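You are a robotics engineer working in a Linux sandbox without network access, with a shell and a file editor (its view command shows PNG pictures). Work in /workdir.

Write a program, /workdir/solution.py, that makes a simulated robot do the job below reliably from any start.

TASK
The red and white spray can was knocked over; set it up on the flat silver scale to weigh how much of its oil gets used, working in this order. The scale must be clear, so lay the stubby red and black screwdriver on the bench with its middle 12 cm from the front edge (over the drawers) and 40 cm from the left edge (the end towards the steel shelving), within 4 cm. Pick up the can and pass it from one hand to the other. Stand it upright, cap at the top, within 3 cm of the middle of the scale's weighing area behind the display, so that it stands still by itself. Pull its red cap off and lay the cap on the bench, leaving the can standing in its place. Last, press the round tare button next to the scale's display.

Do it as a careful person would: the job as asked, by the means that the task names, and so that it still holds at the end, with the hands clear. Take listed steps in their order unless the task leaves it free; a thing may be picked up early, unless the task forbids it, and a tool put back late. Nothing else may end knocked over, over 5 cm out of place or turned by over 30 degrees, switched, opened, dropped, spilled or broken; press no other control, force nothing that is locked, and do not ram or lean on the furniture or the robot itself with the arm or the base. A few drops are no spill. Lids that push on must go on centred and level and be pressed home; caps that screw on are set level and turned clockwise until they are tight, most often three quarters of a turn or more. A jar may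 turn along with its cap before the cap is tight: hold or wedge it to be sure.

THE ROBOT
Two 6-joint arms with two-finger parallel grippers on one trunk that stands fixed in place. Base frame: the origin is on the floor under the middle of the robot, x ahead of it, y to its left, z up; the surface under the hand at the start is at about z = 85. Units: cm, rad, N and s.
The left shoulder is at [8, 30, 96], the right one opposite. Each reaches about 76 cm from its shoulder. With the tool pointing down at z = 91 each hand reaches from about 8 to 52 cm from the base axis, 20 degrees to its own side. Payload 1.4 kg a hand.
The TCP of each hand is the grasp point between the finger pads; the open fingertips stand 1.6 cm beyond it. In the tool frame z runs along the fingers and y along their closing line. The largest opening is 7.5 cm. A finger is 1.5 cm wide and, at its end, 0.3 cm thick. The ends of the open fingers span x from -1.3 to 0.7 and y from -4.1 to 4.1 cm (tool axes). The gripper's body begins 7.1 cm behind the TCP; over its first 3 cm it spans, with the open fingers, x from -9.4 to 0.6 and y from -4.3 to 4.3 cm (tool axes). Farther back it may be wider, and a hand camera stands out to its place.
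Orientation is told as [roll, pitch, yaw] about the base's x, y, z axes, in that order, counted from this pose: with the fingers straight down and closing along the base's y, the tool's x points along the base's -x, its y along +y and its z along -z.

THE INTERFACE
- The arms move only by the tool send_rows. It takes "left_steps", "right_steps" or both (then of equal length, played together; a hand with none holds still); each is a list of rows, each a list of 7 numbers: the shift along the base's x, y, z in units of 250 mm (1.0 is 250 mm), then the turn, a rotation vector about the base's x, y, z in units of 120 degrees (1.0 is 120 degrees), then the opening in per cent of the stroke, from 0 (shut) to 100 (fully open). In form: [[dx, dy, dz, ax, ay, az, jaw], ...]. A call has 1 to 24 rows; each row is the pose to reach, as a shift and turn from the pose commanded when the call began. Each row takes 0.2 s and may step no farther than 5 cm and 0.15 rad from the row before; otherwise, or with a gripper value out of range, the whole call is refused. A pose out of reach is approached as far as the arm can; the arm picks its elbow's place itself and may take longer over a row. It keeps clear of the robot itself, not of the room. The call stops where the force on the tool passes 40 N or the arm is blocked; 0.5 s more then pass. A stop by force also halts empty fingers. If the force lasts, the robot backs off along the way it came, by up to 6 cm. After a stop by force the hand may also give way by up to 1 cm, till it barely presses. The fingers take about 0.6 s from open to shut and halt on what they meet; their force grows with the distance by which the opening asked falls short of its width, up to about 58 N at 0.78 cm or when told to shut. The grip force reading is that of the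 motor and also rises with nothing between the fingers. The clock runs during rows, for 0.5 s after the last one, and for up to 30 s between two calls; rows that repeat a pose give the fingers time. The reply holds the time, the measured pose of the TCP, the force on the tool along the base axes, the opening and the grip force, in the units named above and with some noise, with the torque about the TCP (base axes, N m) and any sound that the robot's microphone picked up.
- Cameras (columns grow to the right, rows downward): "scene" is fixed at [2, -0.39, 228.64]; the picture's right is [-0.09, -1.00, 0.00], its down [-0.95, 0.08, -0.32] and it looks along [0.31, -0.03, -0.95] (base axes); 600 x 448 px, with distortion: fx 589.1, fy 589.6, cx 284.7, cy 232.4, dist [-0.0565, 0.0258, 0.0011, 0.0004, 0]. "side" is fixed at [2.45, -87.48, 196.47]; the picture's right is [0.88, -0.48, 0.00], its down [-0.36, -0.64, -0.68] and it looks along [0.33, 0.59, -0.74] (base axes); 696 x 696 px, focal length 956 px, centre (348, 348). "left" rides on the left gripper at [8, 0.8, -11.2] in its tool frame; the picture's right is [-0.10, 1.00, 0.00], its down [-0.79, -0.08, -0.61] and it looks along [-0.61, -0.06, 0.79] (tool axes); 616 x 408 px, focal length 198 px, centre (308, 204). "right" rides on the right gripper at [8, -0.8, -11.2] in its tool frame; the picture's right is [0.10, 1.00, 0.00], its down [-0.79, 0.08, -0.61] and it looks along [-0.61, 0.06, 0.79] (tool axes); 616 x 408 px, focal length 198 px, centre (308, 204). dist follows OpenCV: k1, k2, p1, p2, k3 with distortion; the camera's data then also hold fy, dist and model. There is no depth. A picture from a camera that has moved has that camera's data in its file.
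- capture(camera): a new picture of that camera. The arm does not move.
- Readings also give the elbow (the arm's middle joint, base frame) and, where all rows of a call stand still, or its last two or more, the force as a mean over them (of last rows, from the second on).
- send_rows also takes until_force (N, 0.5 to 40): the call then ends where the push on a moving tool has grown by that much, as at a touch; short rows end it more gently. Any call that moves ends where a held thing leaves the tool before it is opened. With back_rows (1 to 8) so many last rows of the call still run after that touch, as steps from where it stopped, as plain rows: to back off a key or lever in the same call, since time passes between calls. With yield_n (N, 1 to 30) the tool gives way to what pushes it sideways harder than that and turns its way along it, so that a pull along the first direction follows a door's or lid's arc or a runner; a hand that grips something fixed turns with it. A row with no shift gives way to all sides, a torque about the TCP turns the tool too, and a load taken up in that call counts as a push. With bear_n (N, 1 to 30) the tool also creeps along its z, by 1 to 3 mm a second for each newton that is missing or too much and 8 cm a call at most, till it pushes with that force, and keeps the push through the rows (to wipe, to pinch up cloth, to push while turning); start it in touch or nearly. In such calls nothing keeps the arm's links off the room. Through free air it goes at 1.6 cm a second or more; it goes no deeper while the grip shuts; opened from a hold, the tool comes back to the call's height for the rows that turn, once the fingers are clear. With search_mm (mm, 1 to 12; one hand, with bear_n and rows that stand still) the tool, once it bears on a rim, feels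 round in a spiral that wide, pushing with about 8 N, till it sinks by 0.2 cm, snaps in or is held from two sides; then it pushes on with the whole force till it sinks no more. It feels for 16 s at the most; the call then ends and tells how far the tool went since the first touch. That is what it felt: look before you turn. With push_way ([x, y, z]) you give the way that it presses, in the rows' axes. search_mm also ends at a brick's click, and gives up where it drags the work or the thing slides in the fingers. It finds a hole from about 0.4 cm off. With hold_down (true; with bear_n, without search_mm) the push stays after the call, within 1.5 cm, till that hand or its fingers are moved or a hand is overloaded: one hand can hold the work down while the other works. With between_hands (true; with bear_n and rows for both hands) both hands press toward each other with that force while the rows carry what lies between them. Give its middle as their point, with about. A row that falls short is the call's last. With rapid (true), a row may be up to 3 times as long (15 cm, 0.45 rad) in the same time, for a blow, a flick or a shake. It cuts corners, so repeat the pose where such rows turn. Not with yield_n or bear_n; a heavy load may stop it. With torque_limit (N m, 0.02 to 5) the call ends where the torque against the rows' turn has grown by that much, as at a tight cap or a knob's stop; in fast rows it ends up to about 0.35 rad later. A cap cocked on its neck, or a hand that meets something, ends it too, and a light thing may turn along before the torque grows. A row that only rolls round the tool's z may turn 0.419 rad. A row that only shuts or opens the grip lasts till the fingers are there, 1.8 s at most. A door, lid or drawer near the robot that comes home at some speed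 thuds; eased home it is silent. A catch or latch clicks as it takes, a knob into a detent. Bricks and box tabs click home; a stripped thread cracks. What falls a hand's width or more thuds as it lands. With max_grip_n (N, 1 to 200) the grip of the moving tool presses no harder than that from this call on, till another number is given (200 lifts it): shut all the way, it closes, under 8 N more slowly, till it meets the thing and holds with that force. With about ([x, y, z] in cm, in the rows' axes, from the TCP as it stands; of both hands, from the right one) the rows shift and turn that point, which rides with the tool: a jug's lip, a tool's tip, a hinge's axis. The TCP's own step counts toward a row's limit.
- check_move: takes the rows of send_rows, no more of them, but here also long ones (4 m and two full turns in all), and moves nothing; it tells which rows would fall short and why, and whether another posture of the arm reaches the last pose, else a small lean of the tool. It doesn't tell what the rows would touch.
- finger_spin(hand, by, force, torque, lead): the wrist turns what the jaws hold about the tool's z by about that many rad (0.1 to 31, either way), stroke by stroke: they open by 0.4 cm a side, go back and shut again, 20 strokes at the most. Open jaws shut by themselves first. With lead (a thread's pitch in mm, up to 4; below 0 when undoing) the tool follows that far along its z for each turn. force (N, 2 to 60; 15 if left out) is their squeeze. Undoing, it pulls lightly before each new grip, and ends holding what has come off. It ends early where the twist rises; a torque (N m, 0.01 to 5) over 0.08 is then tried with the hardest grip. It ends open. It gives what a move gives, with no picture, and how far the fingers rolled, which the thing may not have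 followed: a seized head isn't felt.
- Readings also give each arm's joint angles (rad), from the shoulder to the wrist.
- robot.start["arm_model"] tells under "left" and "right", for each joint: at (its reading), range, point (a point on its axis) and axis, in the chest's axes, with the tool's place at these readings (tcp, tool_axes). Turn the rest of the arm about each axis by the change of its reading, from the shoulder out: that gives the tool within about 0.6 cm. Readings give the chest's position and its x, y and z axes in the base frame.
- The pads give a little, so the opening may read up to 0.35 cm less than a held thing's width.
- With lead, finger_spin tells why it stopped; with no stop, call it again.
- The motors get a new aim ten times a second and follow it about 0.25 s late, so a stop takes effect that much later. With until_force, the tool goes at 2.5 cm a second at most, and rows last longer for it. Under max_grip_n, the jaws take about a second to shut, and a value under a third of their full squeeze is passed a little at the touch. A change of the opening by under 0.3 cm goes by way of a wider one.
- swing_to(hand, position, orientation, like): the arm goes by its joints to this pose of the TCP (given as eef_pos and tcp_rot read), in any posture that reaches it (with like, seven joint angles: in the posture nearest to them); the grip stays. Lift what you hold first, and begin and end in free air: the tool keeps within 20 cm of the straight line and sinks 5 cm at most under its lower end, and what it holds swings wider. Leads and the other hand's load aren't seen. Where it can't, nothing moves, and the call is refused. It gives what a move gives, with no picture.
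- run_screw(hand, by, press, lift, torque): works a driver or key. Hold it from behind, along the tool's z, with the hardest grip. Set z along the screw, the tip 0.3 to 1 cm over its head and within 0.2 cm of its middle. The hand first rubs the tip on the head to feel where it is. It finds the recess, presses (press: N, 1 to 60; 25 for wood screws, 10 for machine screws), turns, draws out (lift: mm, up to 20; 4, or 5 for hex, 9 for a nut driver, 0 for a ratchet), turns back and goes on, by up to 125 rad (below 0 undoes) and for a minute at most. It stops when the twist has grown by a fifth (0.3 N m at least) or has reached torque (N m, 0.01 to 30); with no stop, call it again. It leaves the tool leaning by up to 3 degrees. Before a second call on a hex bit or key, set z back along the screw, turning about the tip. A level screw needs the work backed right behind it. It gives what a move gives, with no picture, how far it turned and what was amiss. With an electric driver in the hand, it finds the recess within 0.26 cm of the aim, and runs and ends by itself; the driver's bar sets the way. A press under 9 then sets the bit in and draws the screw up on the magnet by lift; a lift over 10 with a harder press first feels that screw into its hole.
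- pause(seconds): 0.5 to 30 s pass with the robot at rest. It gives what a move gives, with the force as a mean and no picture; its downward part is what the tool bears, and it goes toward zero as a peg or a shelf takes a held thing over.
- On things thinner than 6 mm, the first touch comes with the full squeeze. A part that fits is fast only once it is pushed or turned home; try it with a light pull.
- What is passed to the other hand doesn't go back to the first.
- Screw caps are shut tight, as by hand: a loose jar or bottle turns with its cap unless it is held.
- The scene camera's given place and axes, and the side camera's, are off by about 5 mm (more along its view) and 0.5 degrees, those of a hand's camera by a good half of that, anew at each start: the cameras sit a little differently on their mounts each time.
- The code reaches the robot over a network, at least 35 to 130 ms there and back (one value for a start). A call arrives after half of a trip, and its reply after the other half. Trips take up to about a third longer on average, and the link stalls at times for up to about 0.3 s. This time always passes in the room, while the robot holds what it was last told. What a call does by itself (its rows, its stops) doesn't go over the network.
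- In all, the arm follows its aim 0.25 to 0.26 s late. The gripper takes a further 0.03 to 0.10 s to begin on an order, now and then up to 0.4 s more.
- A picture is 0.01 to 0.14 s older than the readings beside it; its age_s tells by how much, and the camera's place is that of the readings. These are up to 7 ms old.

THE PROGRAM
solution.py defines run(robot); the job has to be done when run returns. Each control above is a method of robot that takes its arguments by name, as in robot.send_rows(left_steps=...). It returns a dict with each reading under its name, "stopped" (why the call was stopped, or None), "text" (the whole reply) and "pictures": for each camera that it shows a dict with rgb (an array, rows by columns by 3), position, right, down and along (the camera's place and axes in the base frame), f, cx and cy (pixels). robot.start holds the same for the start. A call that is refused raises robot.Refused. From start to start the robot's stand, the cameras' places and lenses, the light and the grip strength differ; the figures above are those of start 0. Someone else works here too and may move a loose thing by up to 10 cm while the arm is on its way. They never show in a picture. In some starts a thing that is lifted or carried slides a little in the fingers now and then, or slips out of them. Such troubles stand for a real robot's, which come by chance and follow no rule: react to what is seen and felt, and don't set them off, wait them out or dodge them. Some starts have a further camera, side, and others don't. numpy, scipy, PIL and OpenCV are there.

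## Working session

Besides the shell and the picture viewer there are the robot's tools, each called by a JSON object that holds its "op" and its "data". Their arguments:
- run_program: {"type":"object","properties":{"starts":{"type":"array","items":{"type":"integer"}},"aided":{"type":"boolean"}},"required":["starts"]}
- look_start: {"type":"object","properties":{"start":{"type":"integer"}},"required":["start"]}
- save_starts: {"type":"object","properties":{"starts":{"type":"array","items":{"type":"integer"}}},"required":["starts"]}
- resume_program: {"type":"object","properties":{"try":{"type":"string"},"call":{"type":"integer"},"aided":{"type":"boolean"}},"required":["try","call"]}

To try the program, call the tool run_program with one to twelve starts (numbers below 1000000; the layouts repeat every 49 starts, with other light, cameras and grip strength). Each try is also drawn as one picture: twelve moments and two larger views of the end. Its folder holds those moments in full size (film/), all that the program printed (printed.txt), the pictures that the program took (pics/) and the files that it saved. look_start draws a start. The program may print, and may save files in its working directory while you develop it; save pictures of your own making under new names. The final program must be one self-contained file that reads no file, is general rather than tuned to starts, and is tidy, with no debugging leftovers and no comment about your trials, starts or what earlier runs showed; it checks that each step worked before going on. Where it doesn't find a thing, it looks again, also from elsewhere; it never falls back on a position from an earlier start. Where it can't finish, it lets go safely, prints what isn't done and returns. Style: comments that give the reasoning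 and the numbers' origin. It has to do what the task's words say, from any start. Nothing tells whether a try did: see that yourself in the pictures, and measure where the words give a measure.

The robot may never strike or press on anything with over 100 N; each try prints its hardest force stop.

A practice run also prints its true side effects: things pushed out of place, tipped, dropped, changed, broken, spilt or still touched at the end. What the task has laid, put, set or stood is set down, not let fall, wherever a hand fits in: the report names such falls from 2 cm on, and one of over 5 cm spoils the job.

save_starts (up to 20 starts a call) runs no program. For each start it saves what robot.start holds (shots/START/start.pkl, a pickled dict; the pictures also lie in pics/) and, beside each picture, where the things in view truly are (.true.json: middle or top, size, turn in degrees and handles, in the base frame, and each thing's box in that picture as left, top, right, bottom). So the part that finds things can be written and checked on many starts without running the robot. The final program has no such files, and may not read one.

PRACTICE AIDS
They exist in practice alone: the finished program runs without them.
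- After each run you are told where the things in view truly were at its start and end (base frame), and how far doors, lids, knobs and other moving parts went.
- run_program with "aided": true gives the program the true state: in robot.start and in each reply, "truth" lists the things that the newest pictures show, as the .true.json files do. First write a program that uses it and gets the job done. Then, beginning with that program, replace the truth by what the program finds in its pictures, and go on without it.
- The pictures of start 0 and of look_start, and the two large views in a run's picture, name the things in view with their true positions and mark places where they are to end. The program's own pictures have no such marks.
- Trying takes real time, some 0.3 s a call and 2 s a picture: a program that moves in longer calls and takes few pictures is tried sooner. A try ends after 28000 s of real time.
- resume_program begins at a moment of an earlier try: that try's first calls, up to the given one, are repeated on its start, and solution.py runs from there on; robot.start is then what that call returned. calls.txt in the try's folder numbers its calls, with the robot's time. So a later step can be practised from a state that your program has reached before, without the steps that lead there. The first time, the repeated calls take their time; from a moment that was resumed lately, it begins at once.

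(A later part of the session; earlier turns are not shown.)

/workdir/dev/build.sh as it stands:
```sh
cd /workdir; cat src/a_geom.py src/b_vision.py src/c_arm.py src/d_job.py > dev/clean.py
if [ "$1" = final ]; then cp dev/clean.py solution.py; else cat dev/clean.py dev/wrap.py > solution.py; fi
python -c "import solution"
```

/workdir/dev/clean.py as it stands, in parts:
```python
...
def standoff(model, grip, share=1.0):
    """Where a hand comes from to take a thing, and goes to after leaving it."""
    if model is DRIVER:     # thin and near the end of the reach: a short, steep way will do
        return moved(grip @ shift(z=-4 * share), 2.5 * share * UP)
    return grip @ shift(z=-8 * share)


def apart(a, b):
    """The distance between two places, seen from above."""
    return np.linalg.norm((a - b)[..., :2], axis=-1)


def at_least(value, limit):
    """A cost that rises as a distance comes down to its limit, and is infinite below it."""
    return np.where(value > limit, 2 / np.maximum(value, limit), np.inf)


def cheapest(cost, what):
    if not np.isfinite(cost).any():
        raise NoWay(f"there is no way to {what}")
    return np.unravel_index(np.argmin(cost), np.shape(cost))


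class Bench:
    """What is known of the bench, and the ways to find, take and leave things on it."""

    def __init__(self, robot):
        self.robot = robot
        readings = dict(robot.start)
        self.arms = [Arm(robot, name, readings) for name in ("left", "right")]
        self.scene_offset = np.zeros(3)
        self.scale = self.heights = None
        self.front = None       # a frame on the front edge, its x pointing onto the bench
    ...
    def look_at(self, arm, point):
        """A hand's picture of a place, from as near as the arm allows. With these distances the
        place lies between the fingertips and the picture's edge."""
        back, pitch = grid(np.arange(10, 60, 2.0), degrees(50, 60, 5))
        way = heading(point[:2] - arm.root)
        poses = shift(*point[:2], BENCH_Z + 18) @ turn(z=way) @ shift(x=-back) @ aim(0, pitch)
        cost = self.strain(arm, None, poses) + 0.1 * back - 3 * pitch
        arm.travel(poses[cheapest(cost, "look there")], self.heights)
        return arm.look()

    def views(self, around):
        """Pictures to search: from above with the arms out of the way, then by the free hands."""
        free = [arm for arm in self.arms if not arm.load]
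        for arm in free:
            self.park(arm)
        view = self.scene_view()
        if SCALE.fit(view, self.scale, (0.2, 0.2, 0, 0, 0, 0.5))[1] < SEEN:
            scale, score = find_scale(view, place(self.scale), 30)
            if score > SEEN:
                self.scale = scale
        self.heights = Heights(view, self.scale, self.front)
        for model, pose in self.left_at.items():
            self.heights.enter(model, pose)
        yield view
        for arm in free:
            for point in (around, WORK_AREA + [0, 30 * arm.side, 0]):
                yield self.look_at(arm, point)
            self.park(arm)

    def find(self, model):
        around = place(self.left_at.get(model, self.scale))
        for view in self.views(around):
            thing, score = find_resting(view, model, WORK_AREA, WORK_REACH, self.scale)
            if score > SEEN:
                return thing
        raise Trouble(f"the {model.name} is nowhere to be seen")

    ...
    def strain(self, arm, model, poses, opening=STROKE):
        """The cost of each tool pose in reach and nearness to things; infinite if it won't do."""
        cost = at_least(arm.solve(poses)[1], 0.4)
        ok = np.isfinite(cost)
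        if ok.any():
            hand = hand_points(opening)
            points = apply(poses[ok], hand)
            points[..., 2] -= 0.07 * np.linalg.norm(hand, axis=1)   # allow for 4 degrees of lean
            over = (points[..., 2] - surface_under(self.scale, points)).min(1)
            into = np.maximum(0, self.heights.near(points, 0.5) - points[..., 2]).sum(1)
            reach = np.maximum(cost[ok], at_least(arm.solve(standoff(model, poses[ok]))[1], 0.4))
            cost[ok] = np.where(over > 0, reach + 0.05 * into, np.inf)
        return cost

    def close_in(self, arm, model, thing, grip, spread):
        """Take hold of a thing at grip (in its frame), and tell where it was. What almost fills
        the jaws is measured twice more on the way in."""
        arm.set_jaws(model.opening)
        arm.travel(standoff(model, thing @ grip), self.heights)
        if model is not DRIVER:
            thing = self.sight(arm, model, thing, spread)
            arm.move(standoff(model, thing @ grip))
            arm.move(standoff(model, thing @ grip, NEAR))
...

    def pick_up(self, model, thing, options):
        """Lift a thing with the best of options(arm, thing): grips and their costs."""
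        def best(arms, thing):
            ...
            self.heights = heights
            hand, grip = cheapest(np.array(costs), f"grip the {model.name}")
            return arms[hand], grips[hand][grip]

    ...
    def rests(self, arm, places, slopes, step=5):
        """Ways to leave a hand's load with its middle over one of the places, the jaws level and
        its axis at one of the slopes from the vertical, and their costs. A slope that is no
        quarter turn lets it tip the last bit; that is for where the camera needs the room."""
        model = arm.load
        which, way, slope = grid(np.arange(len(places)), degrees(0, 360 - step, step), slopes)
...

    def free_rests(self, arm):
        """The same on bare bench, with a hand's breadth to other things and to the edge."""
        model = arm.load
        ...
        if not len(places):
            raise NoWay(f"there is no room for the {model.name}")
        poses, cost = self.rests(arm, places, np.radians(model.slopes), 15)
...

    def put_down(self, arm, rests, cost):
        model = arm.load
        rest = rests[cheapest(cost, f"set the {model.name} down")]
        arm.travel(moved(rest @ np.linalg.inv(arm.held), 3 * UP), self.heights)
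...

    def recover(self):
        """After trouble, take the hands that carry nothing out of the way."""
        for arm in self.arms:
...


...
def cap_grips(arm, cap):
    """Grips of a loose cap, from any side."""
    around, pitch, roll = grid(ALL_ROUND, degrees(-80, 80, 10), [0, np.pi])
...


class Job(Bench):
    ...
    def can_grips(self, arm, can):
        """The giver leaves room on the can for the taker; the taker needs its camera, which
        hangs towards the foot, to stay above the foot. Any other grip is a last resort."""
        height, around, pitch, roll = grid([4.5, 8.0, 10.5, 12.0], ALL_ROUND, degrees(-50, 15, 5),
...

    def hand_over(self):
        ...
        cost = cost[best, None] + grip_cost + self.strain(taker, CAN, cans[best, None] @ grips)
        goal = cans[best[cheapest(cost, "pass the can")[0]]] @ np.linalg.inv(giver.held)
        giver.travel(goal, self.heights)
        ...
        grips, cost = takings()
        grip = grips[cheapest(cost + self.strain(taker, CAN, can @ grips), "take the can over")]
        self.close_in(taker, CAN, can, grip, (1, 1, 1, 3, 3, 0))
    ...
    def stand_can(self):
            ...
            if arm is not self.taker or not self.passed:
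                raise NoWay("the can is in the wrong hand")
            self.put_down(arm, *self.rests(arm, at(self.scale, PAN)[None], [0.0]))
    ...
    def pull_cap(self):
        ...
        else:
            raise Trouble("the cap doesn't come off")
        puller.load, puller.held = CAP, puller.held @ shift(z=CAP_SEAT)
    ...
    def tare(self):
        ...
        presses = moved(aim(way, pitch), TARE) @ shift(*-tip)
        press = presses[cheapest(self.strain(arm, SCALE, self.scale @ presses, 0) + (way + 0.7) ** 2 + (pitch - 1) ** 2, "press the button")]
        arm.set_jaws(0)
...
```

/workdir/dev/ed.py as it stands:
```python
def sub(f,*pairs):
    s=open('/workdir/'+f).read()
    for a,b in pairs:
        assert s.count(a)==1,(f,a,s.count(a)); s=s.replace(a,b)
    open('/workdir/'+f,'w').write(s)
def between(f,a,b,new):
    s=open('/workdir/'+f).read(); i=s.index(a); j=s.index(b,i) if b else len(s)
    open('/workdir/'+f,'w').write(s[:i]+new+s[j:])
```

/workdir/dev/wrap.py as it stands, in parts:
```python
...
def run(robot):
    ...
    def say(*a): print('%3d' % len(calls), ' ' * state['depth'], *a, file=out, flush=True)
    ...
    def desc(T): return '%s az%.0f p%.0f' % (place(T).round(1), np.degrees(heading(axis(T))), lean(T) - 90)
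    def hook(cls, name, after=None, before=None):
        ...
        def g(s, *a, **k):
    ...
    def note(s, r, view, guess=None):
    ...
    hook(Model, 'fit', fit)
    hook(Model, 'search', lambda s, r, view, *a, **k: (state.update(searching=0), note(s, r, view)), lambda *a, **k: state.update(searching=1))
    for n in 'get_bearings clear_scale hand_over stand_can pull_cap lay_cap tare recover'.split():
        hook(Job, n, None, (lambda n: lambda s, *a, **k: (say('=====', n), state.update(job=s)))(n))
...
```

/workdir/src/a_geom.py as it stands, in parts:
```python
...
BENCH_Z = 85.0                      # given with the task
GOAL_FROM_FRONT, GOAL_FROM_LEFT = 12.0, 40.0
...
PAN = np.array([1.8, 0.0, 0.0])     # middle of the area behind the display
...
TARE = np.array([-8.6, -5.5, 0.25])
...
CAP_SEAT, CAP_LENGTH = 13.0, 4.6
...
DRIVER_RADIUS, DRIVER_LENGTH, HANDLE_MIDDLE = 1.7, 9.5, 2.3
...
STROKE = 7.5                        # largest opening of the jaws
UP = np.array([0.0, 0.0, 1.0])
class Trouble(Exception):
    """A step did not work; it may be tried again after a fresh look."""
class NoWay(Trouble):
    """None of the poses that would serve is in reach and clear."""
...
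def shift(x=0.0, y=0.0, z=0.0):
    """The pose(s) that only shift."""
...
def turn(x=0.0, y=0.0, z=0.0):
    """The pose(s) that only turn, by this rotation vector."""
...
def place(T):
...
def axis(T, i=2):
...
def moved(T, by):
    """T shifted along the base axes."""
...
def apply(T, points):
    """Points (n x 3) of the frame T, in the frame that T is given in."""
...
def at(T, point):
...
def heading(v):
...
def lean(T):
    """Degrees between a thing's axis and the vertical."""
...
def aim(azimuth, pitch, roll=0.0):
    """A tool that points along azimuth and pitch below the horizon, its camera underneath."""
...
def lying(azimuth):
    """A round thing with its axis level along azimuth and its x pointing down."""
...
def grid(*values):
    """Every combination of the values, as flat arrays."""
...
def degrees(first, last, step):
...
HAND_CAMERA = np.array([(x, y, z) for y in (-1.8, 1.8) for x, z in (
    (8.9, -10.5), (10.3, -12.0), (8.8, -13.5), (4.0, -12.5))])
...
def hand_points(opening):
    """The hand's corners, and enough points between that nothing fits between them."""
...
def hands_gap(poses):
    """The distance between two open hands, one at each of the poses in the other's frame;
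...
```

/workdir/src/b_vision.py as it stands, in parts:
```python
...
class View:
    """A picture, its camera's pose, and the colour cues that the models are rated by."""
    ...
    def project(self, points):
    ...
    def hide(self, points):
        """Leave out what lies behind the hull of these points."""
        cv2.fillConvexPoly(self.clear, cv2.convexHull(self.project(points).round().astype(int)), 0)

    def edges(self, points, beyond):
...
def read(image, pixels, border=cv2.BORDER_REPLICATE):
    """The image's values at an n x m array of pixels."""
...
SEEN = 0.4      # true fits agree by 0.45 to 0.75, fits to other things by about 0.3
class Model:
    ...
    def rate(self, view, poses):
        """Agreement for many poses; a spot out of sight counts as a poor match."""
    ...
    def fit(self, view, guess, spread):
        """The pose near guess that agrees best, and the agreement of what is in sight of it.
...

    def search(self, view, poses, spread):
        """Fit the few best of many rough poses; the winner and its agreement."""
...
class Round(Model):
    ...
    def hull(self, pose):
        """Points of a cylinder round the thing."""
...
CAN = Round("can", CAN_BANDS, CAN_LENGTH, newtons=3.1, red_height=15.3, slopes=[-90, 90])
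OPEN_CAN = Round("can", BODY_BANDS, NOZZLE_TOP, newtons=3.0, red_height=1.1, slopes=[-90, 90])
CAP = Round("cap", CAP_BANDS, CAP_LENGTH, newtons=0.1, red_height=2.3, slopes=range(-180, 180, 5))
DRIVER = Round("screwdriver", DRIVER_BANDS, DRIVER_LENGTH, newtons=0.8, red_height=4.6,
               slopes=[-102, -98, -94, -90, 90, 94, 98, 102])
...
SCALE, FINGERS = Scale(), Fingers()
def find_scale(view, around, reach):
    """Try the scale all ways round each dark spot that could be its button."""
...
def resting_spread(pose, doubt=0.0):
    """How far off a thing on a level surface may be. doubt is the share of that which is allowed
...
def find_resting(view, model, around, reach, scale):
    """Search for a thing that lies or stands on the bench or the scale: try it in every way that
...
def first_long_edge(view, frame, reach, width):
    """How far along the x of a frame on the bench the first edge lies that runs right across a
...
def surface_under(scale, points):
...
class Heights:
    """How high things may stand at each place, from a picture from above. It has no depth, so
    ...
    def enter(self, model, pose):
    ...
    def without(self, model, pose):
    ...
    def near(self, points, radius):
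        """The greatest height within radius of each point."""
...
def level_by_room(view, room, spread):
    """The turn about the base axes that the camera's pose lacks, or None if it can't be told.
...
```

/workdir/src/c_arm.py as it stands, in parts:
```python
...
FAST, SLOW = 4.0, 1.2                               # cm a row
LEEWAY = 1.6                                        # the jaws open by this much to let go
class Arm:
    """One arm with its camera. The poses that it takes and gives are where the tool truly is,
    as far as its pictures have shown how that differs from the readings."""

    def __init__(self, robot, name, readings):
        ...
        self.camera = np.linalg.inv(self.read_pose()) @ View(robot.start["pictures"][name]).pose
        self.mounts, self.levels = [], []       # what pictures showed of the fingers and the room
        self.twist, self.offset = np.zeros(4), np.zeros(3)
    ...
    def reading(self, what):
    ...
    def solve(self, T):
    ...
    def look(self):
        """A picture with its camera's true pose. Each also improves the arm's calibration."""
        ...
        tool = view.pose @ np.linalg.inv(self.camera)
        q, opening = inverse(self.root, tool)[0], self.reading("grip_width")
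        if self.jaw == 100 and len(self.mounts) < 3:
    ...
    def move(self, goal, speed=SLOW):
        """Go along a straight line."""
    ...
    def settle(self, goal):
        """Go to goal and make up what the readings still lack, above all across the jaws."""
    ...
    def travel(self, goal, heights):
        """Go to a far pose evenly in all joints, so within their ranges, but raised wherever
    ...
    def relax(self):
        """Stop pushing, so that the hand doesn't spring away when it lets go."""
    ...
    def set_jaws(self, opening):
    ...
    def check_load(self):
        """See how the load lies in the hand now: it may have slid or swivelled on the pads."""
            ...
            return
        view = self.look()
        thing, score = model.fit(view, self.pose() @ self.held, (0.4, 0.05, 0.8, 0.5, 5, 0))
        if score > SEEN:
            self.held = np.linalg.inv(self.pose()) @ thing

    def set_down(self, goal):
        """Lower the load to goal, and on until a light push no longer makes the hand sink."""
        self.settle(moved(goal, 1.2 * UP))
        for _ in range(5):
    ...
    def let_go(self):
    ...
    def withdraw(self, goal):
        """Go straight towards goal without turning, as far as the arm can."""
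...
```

```bash
cd /workdir; cp -r src src_v1; cat > src/d_job.py <<'EOF'


# ------------------------------------------------------------------- looking, taking, leaving

WORK_AREA, WORK_REACH = np.array([55.0, 0.0, BENCH_Z]), 65.0    # takes in all that hands reach
NEAR = 0.56     # share of the standoff at which the fingertips have almost reached the can
ALL_ROUND = degrees(0, 355, 5)


def standoff(model, grip, share=1.0):
    """Where a hand comes from to take a thing, and goes to after leaving it."""
    if model is DRIVER:     # thin and near the end of the reach: a short, steep way will do
        return moved(grip @ shift(z=-4 * share), 2.5 * share * UP)
    # A level hand also rises, in the plane between its jaws, since its camera hangs low.
    return grip @ shift(x=3 * share * axis(grip, 0)[..., 2], z=-8 * share)


def apart(a, b):
    """The distance between two places, seen from above."""
    return np.linalg.norm((a - b)[..., :2], axis=-1)


def at_least(value, limit):
    """A cost that rises as a distance comes down to its limit, and is infinite below it."""
    return np.where(value > limit, 2 / np.maximum(value, limit), np.inf)


def cheapest(cost, what):
    if not np.isfinite(cost).any():
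        raise NoWay(f"there is no way to {what}")
    return np.unravel_index(np.argmin(cost), np.shape(cost))


class Bench:
    """What is known of the bench, and the ways to find, take and leave things on it."""

    def __init__(self, robot):
        self.robot = robot
        readings = dict(robot.start)
        self.arms = [Arm(robot, name, readings) for name in ("left", "right")]
        self.scene_offset = np.zeros(3)     # what the fixed camera's given place lacks
        self.scale = self.heights = None
        self.front = None       # a frame on the front edge, its x pointing onto the bench
        self.left_at = {}       # where each thing that was set down was last seen

    # Looking

    def fixed_view(self, camera):
        view = View(self.robot.capture(camera=camera)["pictures"][camera])
        view.pose = moved(view.pose, self.scene_offset)
        return view

    def free_arms(self):
        return [arm for arm in self.arms if not arm.holds()]

    def park(self, arm):
        if apart(place(arm.pose()), place(arm.home)) > 4:
            arm.travel(arm.home, self.heights)

    def look_at(self, arm, point):
        """A hand's picture of a place, from as near as the arm allows. With these distances the
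        place lies between the fingertips and the picture's edge."""
        back, pitch = grid(np.arange(10, 60, 2.0), degrees(50, 60, 5))
        way = heading(point[:2] - arm.root)
        poses = shift(*point[:2], BENCH_Z + 18) @ turn(z=way) @ shift(x=-back) @ aim(0, pitch)
        cost = self.strain(arm, None, poses) + 0.1 * back - 3 * pitch
        arm.travel(poses[cheapest(cost, "look there")], self.heights)
        arm.set_jaws(STROKE)
        return arm.look()

    def views(self):
        """Pictures to search: from above with the arms out of the way, then by the free hands."""
        free = self.free_arms()
        for arm in free:
            self.park(arm)
        view = self.fixed_view("scene")
        if SCALE.fit(view, self.scale, (0.2, 0.2, 0, 0, 0, 0.5))[1] < SEEN:     # it was moved
            scale, score = find_scale(view, place(self.scale), 30)
            if score > SEEN:
                self.scale = scale
        if free == self.arms:
            self.heights = Heights(view, self.scale, self.front)
            for model, pose in self.left_at.items():
                self.heights.enter(model, pose)
        yield view
        for arm in free:
            for out in (0, 30):
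                yield self.look_at(arm, WORK_AREA + [0, out * arm.side, 0])
            self.park(arm)

    def seek(self, view, model, around, reach):
        """Search a picture, leaving out the other red things that are known."""
        for other, pose in self.left_at.items():
            if other is not model:
                view.hide(other.hull(pose))
        return find_resting(view, model, around, reach, self.scale)

    def measure(self, view, model, guess, spread):
        """The pose of a thing that should be at guess, or None. Had it been moved a little, a
        part of it might still fit there, so that fit must beat the best one nearby."""
        rival = self.seek(view, model, at(guess, model.red_height * UP), 12)[0]
        things, scores = zip(*(model.fit(view, pose, resting_spread(pose, 0.3) / 2 if pose is rival
                                         else spread) for pose in (guess, rival) if pose is not None))
        best = np.argmax(model.rate(view, np.array(things)) - 0.04 * np.arange(len(things)))
        return things[best] if scores[best] > SEEN else None

    def confirm(self, view, model, guess, spread):
        """Measure a thing that plans have been made for: they hold within 3 cm of guess."""
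        thing = self.measure(view, model, guess, spread)
        ends = [np.zeros(3), 2 * model.middle]
        if thing is None or apart(apply(thing, ends), apply(guess, ends)).max() > 3:
            raise Trouble(f"the {model.name} is not where it was")
        return thing

    def find(self, model):
        """Look where a thing was left, with the nearer hand; failing that, everywhere."""
        guess = self.left_at.get(model)
        if guess is not None:
            middle = at(guess, model.middle)
            arm = min(self.free_arms(), key=lambda arm: apart(place(arm.pose()), middle))
            thing = self.measure(self.look_at(arm, middle), model, guess, resting_spread(guess, 0.3))
            if thing is not None:
                self.left_at[model] = thing
                self.heights.enter(model, thing)
                return thing
            del self.left_at[model]
        for view in self.views():
            thing, score = self.seek(view, model, WORK_AREA, WORK_REACH)
            if score > SEEN:
                return thing
        raise Trouble(f"the {model.name} is nowhere to be seen")

    # Taking

    def strain(self, arm, model, poses, opening=STROKE, heights=None):
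        """The cost of each tool pose in reach and nearness to things; infinite if it won't do.
        The heights are upper bounds, so to dip below them is dear but not ruled out."""
        cost = at_least(arm.solve(poses)[1], 0.4)
        ok = np.isfinite(cost)
        if ok.any():
            both = np.array([poses[ok], standoff(model, poses[ok])])
            hand = hand_points(opening)
            points = apply(both, hand)
            points[..., 2] -= 0.07 * np.linalg.norm(hand, axis=1)   # allow for 4 degrees of lean
            over = (points[..., 2] - surface_under(self.scale, points)).min((0, 2))
            into = np.maximum(0, (heights or self.heights).near(points, 0.5) - points[..., 2])
            reach = at_least(arm.solve(both)[1].min(0), 0.4)
            cost[ok] = np.where(over > 0, reach + 0.05 * into.sum((0, 2)), np.inf)
        return cost

    def close_in(self, arm, model, thing, grip, spread):
        """Take hold of a thing at grip (in its frame), and tell where it was. What almost fills
        the jaws is measured twice more on the way in."""
        arm.set_jaws(model.opening)
        arm.travel(standoff(model, thing @ grip), self.heights)
        seen = self.confirm(arm.look(), model, thing, spread)
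        if model is not DRIVER:     # of which the low camera sees too little to do better
            arm.move(standoff(model, seen @ grip))
            arm.move(standoff(model, seen @ grip, NEAR))
            thing = self.confirm(arm.look(), model, seen, np.array(spread) / 2)
        arm.settle(standoff(model, thing @ grip, NEAR))
        arm.settle(thing @ grip)
        arm.grip(model, thing)
        return thing

    def pick_up(self, model, found, options):
        """Lift a thing with the best of options(arm, thing): grips and their costs."""
        def best(arms, thing):
            grips, costs = zip(*(options(arm, thing) for arm in arms))
            costs = [cost + self.strain(arm, model, thing @ some, model.opening, others)
                     + 20 * axis(thing @ some, 1)[:, 2] ** 2        # both fingers equally high
                     for arm, some, cost in zip(arms, grips, costs)]
            hand, grip = cheapest(np.array(costs), f"grip the {model.name}")
            return arms[hand], grips[hand][grip]

        others = self.heights.without(model, found)
        self.heights.enter(model, found)
        arm = best(self.free_arms(), found)[0]
        for other in self.free_arms():
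            if other is not arm:
                self.park(other)
        middle, spread = at(found, model.middle), resting_spread(found, 0.3)
        thing = self.confirm(self.look_at(arm, middle), model, found, spread)
        # Where it seems to lie lower, so does what it lies on: plan with the known height.
        grip = best([arm], moved(thing, (middle - at(thing, model.middle)) * UP))[1]
        self.close_in(arm, model, thing, grip, 0.7 * spread)
        self.left_at.pop(model, None)
        self.heights = others
        arm.withdraw(moved(arm.pose(), 3 * UP) if lean(thing) < 45
                     else standoff(model, arm.pose(), 0.7))
        arm.check_load()
        return arm

    def hand_with(self, model):
        return next((arm for arm in self.arms if arm.holds() and arm.load is model), None)

    # Leaving

    def rests(self, arm, places, slopes, step=5):
        """Ways to leave a hand's load with its middle over one of the places, the jaws level and
        its axis at one of the slopes from the vertical, and their costs. A slope that is no
        quarter turn lets it tip the last bit; that is for where the camera needs the room. On
        its side, a round thing may roll."""
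        model = arm.load
        which, way, slope = grid(np.arange(len(places)), degrees(0, 360 - step, step),
                                 np.radians(slopes))
        poses = turn(z=way) @ turn(y=slope) @ shift(z=-model.length / 2)
        lowest = (np.minimum(place(poses)[:, 2], at(poses, 2 * model.middle)[:, 2])
                  - model.radius * abs(np.sin(slope)))
        poses = moved(poses, places[which] - lowest[:, None] * UP)
        opening = min(STROKE, arm.reading("grip_width") + LEEWAY)
        return poses, (4 * abs(np.sin(2 * slope)) + 8 * abs(np.sin(slope))
                       + self.strain(arm, model, poses @ np.linalg.inv(arm.held), opening))

    def free_rests(self, arm):
        """The same on bare bench, with a hand's breadth to other things and to the edge."""
        model = arm.load
        x, y = grid(np.arange(8, 30, 2.0), np.arange(-60, 46, 3.0))
        places = apply(self.front, np.c_[x, y, 0 * x])
        places = places[self.heights.near(places, model.radius + 1.5) == BENCH_Z]
        if not len(places):
            raise NoWay(f"there is no room for the {model.name}")
        poses, cost = self.rests(arm, places, model.slopes, 15)
        poses, cost = poses[np.isfinite(cost)], cost[np.isfinite(cost)]
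        line = apply(poses, np.linspace(0, model.length, 7)[:, None] * UP)
        for margin, price in ((1.5, np.inf), (3.5, 1.0), (5.5, 0.5)):
            cost[(self.heights.near(line, model.radius + margin) > BENCH_Z).any(1)] += price
        inside = ((line - place(self.front)) @ axis(self.front, 0)).min(1, initial=np.inf)
        return poses, (cost + 4 * at_least(inside - model.radius, 2)
                       + 0.02 * apart(place(poses), place(arm.pose())))

    def put_down(self, arm, rests, cost):
        model = arm.load
        rest = rests[cheapest(cost, f"set the {model.name} down")]
        arm.travel(moved(rest @ np.linalg.inv(arm.held), 3 * UP), self.heights)
        planned = arm.held
        arm.check_load()
        if np.linalg.norm(model.hull(arm.held) - model.hull(planned), axis=1).max() > 1.5:
            raise Trouble(f"the {model.name} has slid in the {arm.name} hand")
        arm.set_down(rest @ np.linalg.inv(arm.held))
        arm.let_go()
        # It comes to rest upright or on its side.
        middle = at(rest, model.middle)
        foot = shift(*middle[:2], surface_under(self.scale, middle))
        self.left_at[model] = foot if abs(axis(rest)[2]) > 0.7 else (
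            foot @ shift(z=model.radius) @ lying(heading(axis(rest))) @ shift(*-model.middle))
        self.heights.enter(model, self.left_at[model])
        arm.withdraw(standoff(model, arm.pose()))

    def recover(self):
        """After trouble, take the hands that carry nothing out of the way."""
        for arm in self.free_arms():
            if self.heights and apart(place(arm.pose()), place(arm.home)) > 4:
                try:
                    arm.let_go()
                    arm.withdraw(standoff(None, arm.pose()))
                    self.park(arm)
                except Trouble as trouble:
                    print(f"While backing off, {trouble}.")

    def clear_hands(self):
        """Set down whatever is still held, and park."""
        self.recover()
        for arm in self.arms * 3:
            try:
                if arm.holds():
                    self.put_down(arm, *self.free_rests(arm))
                    self.park(arm)
            except Trouble as trouble:
                print(f"While putting things down, {trouble}.")
                self.recover()


# ----------------------------------------------------------------------------------- the job

def cap_grips(arm, cap):
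    """Grips of a loose cap, from any side."""
    around, pitch, roll = grid(ALL_ROUND, degrees(-80, 80, 10), [0, np.pi])
    return shift(z=CAP_LENGTH / 2) @ aim(around, pitch, roll), 0 * around


class Job(Bench):
    """The task's steps. Each goes on from how things stand, does nothing if it finds its aim
    reached, and raises Trouble unless it has seen so in the end."""

    def __init__(self, robot):
        super().__init__(robot)
        self.goal = None                    # of the screwdriver
        self.giver = self.taker = None
        self.passed = False                 # the can has changed hands
        self.can = CAN                      # the model that it matches now

    # Bearings

    def overviews(self):
        """Pictures of the bench's middle, and the degrees by which their cameras may lean."""
        for arm in self.arms:       # straight up first: nothing is known yet of what stands where
            arm.withdraw(shift(*place(arm.pose())[:2], BENCH_Z + 14))
            arm.move(arm.home, FAST)
        for camera in ("scene", "side"):
            if camera in self.robot.start["pictures"]:
                yield self.fixed_view(camera), 0.3
        for arm in self.arms:
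            arm.move(moved(aim(-0.7 * arm.side, 1.1), [30, 14 * arm.side, BENCH_Z + 22]), FAST)
            view = arm.look()
            arm.move(arm.home, FAST)
            yield view, 2.0

    def survey(self):
        """Find the scale, the way that the bench runs, and its front edge."""
        for view, doubt in self.overviews():
            lack = level_by_room(view, np.eye(4), np.radians([doubt, doubt, 8]))
            scale, score = find_scale(view, WORK_AREA, 35)
            if lack is not None and score > SEEN:
                room = moved(turn(z=-lack[2]), [*place(scale)[:2], BENCH_Z])
                # The edge blurs with the 4 cm high face under it, so look half way down that.
                depth = first_long_edge(view, room @ turn(z=np.pi) @ shift(z=-2), 50, (-35, 35))
                if depth:
                    self.scale, self.front = scale, room @ shift(x=-depth)
                    self.heights = Heights(view, self.scale, self.front)
                    return
        raise Trouble("the scale or the bench's front edge is nowhere to be seen")

    def align_cameras(self):
        """Shift the cameras so that all see the scale in one place: between where the two hands
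        see it, as they are nearer, and at its known height."""
        tries = moved(self.scale, np.array(grid(*[np.arange(-4, 4.1, 0.25)] * 2, [-1, 0, 1])).T)
        for arm in self.arms:
            arm.room = self.front
            arm.look()      # a second posture for the arm's calibration
            seen, score = SCALE.search(self.look_at(arm, place(self.scale)), tries,
                                       (0.6, 0.6, 0.6, 0.2, 0.2, 0.7))
            if score < SEEN:
                raise Trouble(f"the {arm.name} hand doesn't see the scale")
            arm.offset += place(self.scale) - place(seen)
            self.park(arm)
        common = np.mean([arm.offset for arm in self.arms], axis=0) * [1, 1, 0]
        self.scale, self.front = moved(self.scale, -common), moved(self.front, -common)
        self.scene_offset -= common
        for arm in self.arms:
            arm.offset -= common

    def get_bearings(self):
        if self.goal is not None:
            return
        self.survey()
        self.align_cameras()
        # The fixed cameras often miss the left edge. The left hand seeks it from the scale's
        # side on, in the bare strip along the front, till two of its pictures agree.
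        arm, widths = self.arms[0], []
        strip = self.front @ turn(z=np.pi / 2) @ shift(x=12)
        for step in ([0, 0, 0], [-3, 5, 0], [3, -4, 0], [-5, -2, 2], [-6, 10, 1]):
            arm.move(moved(arm.home, step), FAST)
            width = first_long_edge(arm.look(), strip, 90, (-20, -2))
            if width:
                widths.append(width)
                alike = [other for other in widths if abs(other - width) < 1.5]
                if len(alike) > 1:
                    self.goal = at(strip, [np.mean(alike) - GOAL_FROM_LEFT, -GOAL_FROM_FRONT, 0])
                    return
        raise Trouble("the bench's left edge is nowhere to be seen")

    # The screwdriver

    def driver_grips(self, arm, driver):
        """Pinches of the handle with the fingers' ends, best by the hand nearer to the goal. Far
        out the hand can't be turned square to the handle; the pads hold it askew as well."""
        end, skew, pitch, roll = grid([0, np.pi], degrees(-40, 40, 2.5), degrees(30, 90, 2.5),
                                      degrees(-10, 10, 5))
        tools = moved(aim(heading(axis(driver)) + end + skew, pitch, roll),
                      at(driver, HANDLE_MIDDLE * UP)) @ shift(0.1, 0, -0.7)
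        grips = np.linalg.inv(driver) @ tools
        return grips, (14 * axis(grips, 1)[:, 2] ** 2 + 4 * (pitch - 1) ** 2
                       + 0.05 * apart(arm.root, self.goal[:2]))

    def driver_in_place(self, driver):
        """Of the 4 cm allowed, 1.5 are left for the errors of measuring."""
        return DRIVER in self.left_at and apart(at(driver, DRIVER_LENGTH / 2 * UP), self.goal) < 2.5

    def clear_scale(self):
        arm = self.hand_with(DRIVER)
        if not arm:
            driver = self.find(DRIVER)
            if self.driver_in_place(driver):
                return
            arm = self.pick_up(DRIVER, driver, self.driver_grips)
        rests, cost = self.rests(arm, self.goal[None], DRIVER.slopes)
        if np.isinf(cost).all():    # then as near as can be, for the other hand to go on
            rests, cost = self.free_rests(arm)
            cost += 0.3 * apart(place(rests), self.goal)
        self.put_down(arm, rests, cost)
        if not self.driver_in_place(self.find(DRIVER)):
            raise Trouble("the screwdriver doesn't lie in its place")

    # The can

    def can_grips(self, arm, can):
        """The giver leaves room on the can for the taker; the taker needs its camera, which
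        hangs towards the foot, to stay above the foot. Any other grip is a last resort."""
        height, around, pitch, roll = grid([4.5, 8.0, 10.5, 12.0], ALL_ROUND, degrees(-50, 15, 5),
                                           [0, np.pi])
        grips = shift(z=height) @ aim(around, np.where(roll, -pitch, pitch), roll)
        if self.passed:
            lowest = apply(grips, HAND_CAMERA)[..., 2].min(1)
            serves = (arm is self.taker) & (roll == 0) & (lowest > 0)
            cost = 3 * (pitch - 0.2) ** 2 + 0.2 * abs(height - 10.5)
        else:
            serves = (arm is self.giver) & (abs(height - 8.25) > 3)
            cost = 3 * (pitch + 0.35) ** 2 + roll + 0.5 * height
        return grips, np.where(serves, cost, 30 + pitch ** 2 + 0.5 * abs(height - 8))

    def hand_over(self):
        giver, taker = self.giver, self.taker

        def takings():      # from the side that faces away from the giver
            given = np.linalg.inv(giver.held)
            height, around = grid(np.arange(7.6, 12, 0.5), degrees(130, 230, 10))
            grips = shift(z=height) @ aim(heading(axis(given)) + around, np.radians(12))
            return grips, (2 * at_least(hands_gap(giver.held @ grips), 0.6)
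                           + 0.3 * (height - 10.6) ** 2)

        # Midway between the arms and well over the bench, in case the can slips.
        inward, nod, spin, high = grid(degrees(0, 90, 10), degrees(-90, 90, 30),
                                       degrees(0, 350, 10), [19.0, 22.0])
        cans = (shift(place(self.front)[0] + 13, 3 * taker.side, BENCH_Z + high) @ turn(y=nod)
                @ turn(x=-taker.side * inward) @ turn(z=spin) @ shift(*-CAN.middle))
        cost = (self.strain(giver, CAN, cans @ np.linalg.inv(giver.held))
                + 2 * (inward - 0.35) ** 2 + nod ** 2 + 0.1 * high)
        best = np.argsort(cost)[:120]
        grips, grip_cost = takings()
        cost = cost[best, None] + grip_cost + self.strain(taker, CAN, cans[best, None] @ grips)
        goal = cans[best[cheapest(cost, "pass the can")[0]]] @ np.linalg.inv(giver.held)
        giver.travel(goal, self.heights)
        giver.settle(goal)
        giver.check_load()

        can = giver.pose() @ giver.held
        grips, cost = takings()
        grip = grips[cheapest(cost + self.strain(taker, CAN, can @ grips), "take the can over")]
        self.close_in(taker, CAN, can, grip, (1, 1, 1, 3, 3, 0))
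        giver.load, self.passed = None, True
        taker.move(taker.pose())    # it takes up the weight
        giver.let_go()
        giver.withdraw(standoff(CAN, giver.pose()))
        self.park(giver)
        taker.check_load()

    def can_in_place(self, can):
        """Of the 3 cm allowed, 1 is left for the errors of measuring."""
        return (self.can in self.left_at and lean(can) < 10
                and apart(place(can), at(self.scale, PAN)) < 2)

    def stand_can(self):
        arm = self.hand_with(self.can)
        if not arm:
            can = self.find(self.can)
            if self.can_in_place(can):
                return
            if not self.giver:
                self.giver, self.taker = sorted(self.arms, key=lambda a: -a.side * place(can)[1])
            arm = self.pick_up(self.can, can, self.can_grips)
        try:
            if arm is self.giver and not self.passed:
                self.hand_over()
                arm = self.taker
            if arm is not self.taker or not self.passed:
                raise NoWay("the can is in the wrong hand")
            self.put_down(arm, *self.rests(arm, at(self.scale, PAN)[None], [0.0]))
        except NoWay:
            # Lay it where the hand whose turn it is can get the grip that it needs.
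            grip = shift(z=10.5) @ aim(0, 0.1) if self.passed else shift(z=4.5) @ aim(0, -0.35)
            rests, cost = self.free_rests(arm)
            cans = moved(lying(heading(axis(rests))), place(rests))
            self.put_down(arm, rests, cost + self.strain(
                self.taker if self.passed else self.giver, CAN, cans @ grip))
            raise
        can = self.left_at[self.can]
        can = self.confirm(arm.look(), self.can, can, resting_spread(can, 0.3))
        self.left_at[self.can] = can
        if not self.can_in_place(can):
            raise Trouble("the can doesn't stand in its place")

    # The cap

    def pull_cap(self):
        """The cap holds with about twice the can's weight, so one hand holds the can down."""
        if self.can is OPEN_CAN:
            return
        holder, puller = self.taker, self.giver
        can = shift(*place(self.left_at[CAN]))
        others = self.heights.without(CAN, can)
        # The holder is as low as its camera lets it be. Both grip with the fingers' ends only,
        # and from opposite sides, so that their wedges pass each other.
        hold_way, pull_way, pitch = grid(degrees(30, 90, 5), degrees(30, 90, 5), degrees(10, 30, 5))
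        holds = shift(z=8.7) @ aim(-holder.side * hold_way, np.radians(5)) @ shift(z=-0.8)
        pulls = shift(z=16.0) @ aim(-puller.side * pull_way, pitch) @ shift(z=-0.3)
        best = cheapest(self.strain(holder, CAN, can @ holds, STROKE, others)
                        + self.strain(puller, CAN, can @ pulls, STROKE, others)
                        + at_least(puller.solve(can @ shift(z=4) @ pulls)[1], 0.4)
                        + 2 * at_least(hands_gap(np.linalg.inv(holds) @ pulls), 0.4)
                        + 3 * (pitch - 0.6) ** 2, "get both hands on the can")
        can = self.close_in(holder, CAN, can, holds[best], 0.6 * resting_spread(can, 0.3))
        holder.load = None      # the scale bears it
        self.close_in(puller, CAN, can, pulls[best], resting_spread(can, 0.3))
        puller.load = None
        for arm in self.arms:
            arm.heard = ""
            arm.relax()

        # Pull harder step by step: the soft arm springs up by all that it pulls too hard.
        free = place(puller.pose())[2] + 2.5
        for force in np.arange(4, 25, 1.5):
            for arm, push in ((holder, -force - 1), (puller, force)):
                if place(puller.pose())[2] < free:
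                    arm.push(push * UP, place(arm.held))
        if place(puller.pose())[2] < free:
            raise Trouble("the cap doesn't come off")
        puller.load, puller.held = CAP, puller.held @ shift(z=CAP_SEAT)
        if not puller.holds() and "pop" not in holder.heard + puller.heard:
            raise Trouble("the fingers slid off the cap")
        self.can, self.left_at[OPEN_CAN] = OPEN_CAN, self.left_at.pop(CAN)
        holder.push(np.zeros(3), place(holder.held))
        holder.let_go()
        holder.withdraw(standoff(CAN, holder.pose()))
        self.park(holder)
        puller.check_load()

    def lay_cap(self):
        arm = self.hand_with(CAP)
        if not arm:
            cap = self.find(CAP)
            if CAP in self.left_at:
                return
            arm = self.pick_up(CAP, cap, cap_grips)
        self.put_down(arm, *self.free_rests(arm))
        cap = self.left_at[CAP]
        self.confirm(arm.look(), CAP, cap, resting_spread(cap, 0.5))
        self.park(arm)

    # The button

    def tare(self):
        """Press with the corner of the shut fingertips, harder until the button clicks."""
        tip = np.array([0.6, 0, 1.6])
        way, pitch = grid(degrees(-80, 80, 5), degrees(45, 70, 5))
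        presses = moved(aim(way, pitch), TARE) @ shift(*-tip)
        hand, best = cheapest(np.array([
            self.strain(arm, SCALE, self.scale @ presses, 0) + (pitch - 1) ** 2
            + (way + 0.7 * arm.side) ** 2 + 0.03 * apart(place(arm.pose()), place(self.scale))
            for arm in self.arms]), "press the button")
        arm = self.arms[hand]
        self.park(self.arms[1 - hand])
        arm.travel(standoff(SCALE, self.scale @ presses[best]), self.heights)
        scale, score = SCALE.fit(arm.look(), self.scale, (0.5, 0.5, 0.4, 0.3, 0.3, 0.7))
        if score < SEEN:
            raise Trouble(f"the {arm.name} hand doesn't see the scale")
        press = scale @ presses[best]
        arm.set_jaws(0)
        arm.settle(moved(press, 1.5 * UP))
        arm.heard = ""
        arm.move(press)
        for force in (3, 6, 9):
            if "click" not in arm.heard:
                arm.push(-force * UP, tip)
        arm.move(moved(press, 2 * UP))
        arm.move(standoff(SCALE, press))
        if "click" not in arm.heard:
            raise Trouble("the button didn't click")
        self.park(arm)


def run(robot):
    job = Job(robot)
    steps = [(job.get_bearings, "finding the scale and the bench's edges"),
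             (job.clear_scale, "laying the screwdriver in its place"),
             (job.stand_can, "passing the can and standing it on the scale"),
             (job.pull_cap, "pulling the cap off"),
             (job.lay_cap, "laying the cap on the bench"),
             (job.clear_scale, "checking that the screwdriver is still in its place"),
             (job.stand_can, "checking that the can is still in its place"),
             (job.tare, "pressing the tare button")]
    to_do = list(steps)
    for _ in range(12):
        if job.free_arms() == job.arms:     # a mishap may have undone something: go over it all
            to_do = list(steps)
        try:
            while to_do:
                to_do[0][0]()
                del to_do[0]
            print("The job is done.")
            return
        except Trouble as trouble:
            print(f"While {to_do[0][1]}: {trouble}.")
            job.recover()
    job.clear_hands()
    print("Not done: " + "; ".join(name for _, name in to_do) + ".")
EOF
python - <<'EOF'
exec(open('/workdir/dev/ed.py').read())
sub('src/c_arm.py',
("""        self.mounts, self.levels = [], [] ""","""        self.room = np.eye(4)                   # a frame whose axes run along the bench's sides
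        self.mounts, self.levels = [], [] """),
("""        view = self.look()
        thing, score = model.fit(view, self.pose() @ self.held, (0.4, 0.05, 0.8, 0.5, 5, 0))
        if score > SEEN:
""","""        view = self.look()
        x, z, swivel = grid(np.arange(-6, 6.1, 0.75), np.arange(-2, 2.1, 0.5), degrees(-90, 90, 6))
        tries = self.pose() @ turn(y=swivel) @ shift(x, 0, z) @ self.held
        spread = (0.4, 0.05, 0.6, 0.5, 4, 0)
        thing, score = model.best_of(view, [(self.pose() @ self.held, spread),
                                            (tries[model.rate(view, tries).argmax()], spread)])
        if score > SEEN:
"""))
sub('src/b_vision.py',
("""    def search(self, view, poses, spread):""","""    def best_of(self, view, guesses):
        \"\"\"Fit from each (pose, spread). The first is the likeliest: others must beat it clearly.\"\"\"
        fits = [self.fit(view, pose, spread) for pose, spread in guesses]
        scores = self.rate(view, np.array([pose for pose, _ in fits]))
        scores[0] += 0.04
        return fits[scores.argmax()]

    def search(self, view, poses, spread):"""),
("""        cv2.fillConvexPoly(self.clear, cv2.convexHull(self.project(points).round().astype(int)), 0)
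""","""        ahead = points[(points - place(self.pose)) @ axis(self.pose) > 0.5]
        if len(ahead):
            cv2.fillConvexPoly(self.clear, cv2.convexHull(np.int32(self.project(ahead).round())), 0)
"""))
sub('src/d_job.py',
("""        things, scores = zip(*(model.fit(view, pose, resting_spread(pose, 0.3) / 2 if pose is rival
                                         else spread) for pose in (guess, rival) if pose is not None))
        best = np.argmax(model.rate(view, np.array(things)) - 0.04 * np.arange(len(things)))
        return things[best] if scores[best] > SEEN else None
""","""        rivals = [] if rival is None else [(rival, resting_spread(rival, 0.6) / 2)]
        thing, score = model.best_of(view, [(guess, spread)] + rivals)
        return thing if score > SEEN else None
"""))
sub('dev/wrap.py',
("""    hook(Model, 'search', lambda s, r, view, *a, **k: (state.update(searching=0), note(s, r, view)), lambda *a, **k: state.update(searching=1))
""","""    def enter(*a, **k): state['searching'] = state.get('searching', 0) + 1
    def leave(): state['searching'] -= 1; return not state['searching']
    hook(Model, 'search', lambda s, r, view, *a, **k: leave() and note(s, r, view), enter)
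    hook(Model, 'best_of', lambda s, r, view, g: leave() and note(s, r, view, g[0][0]), enter)
    hook(Bench, 'seek', lambda s, r, view, m, a, reach: leave() and (note(m, r, view) if reach > 20 else say('.rival %.2f' % r[1], desc(r[0]) if r[1] else '')), enter)
"""))
EOF
sh dev/build.sh; awk 'length>100{print FILENAME": "FNR}' src/*.py
```

```text
src/b_vision.py: 239
src/b_vision.py: 314
src/c_arm.py: 77
src/d_job.py: 120
```

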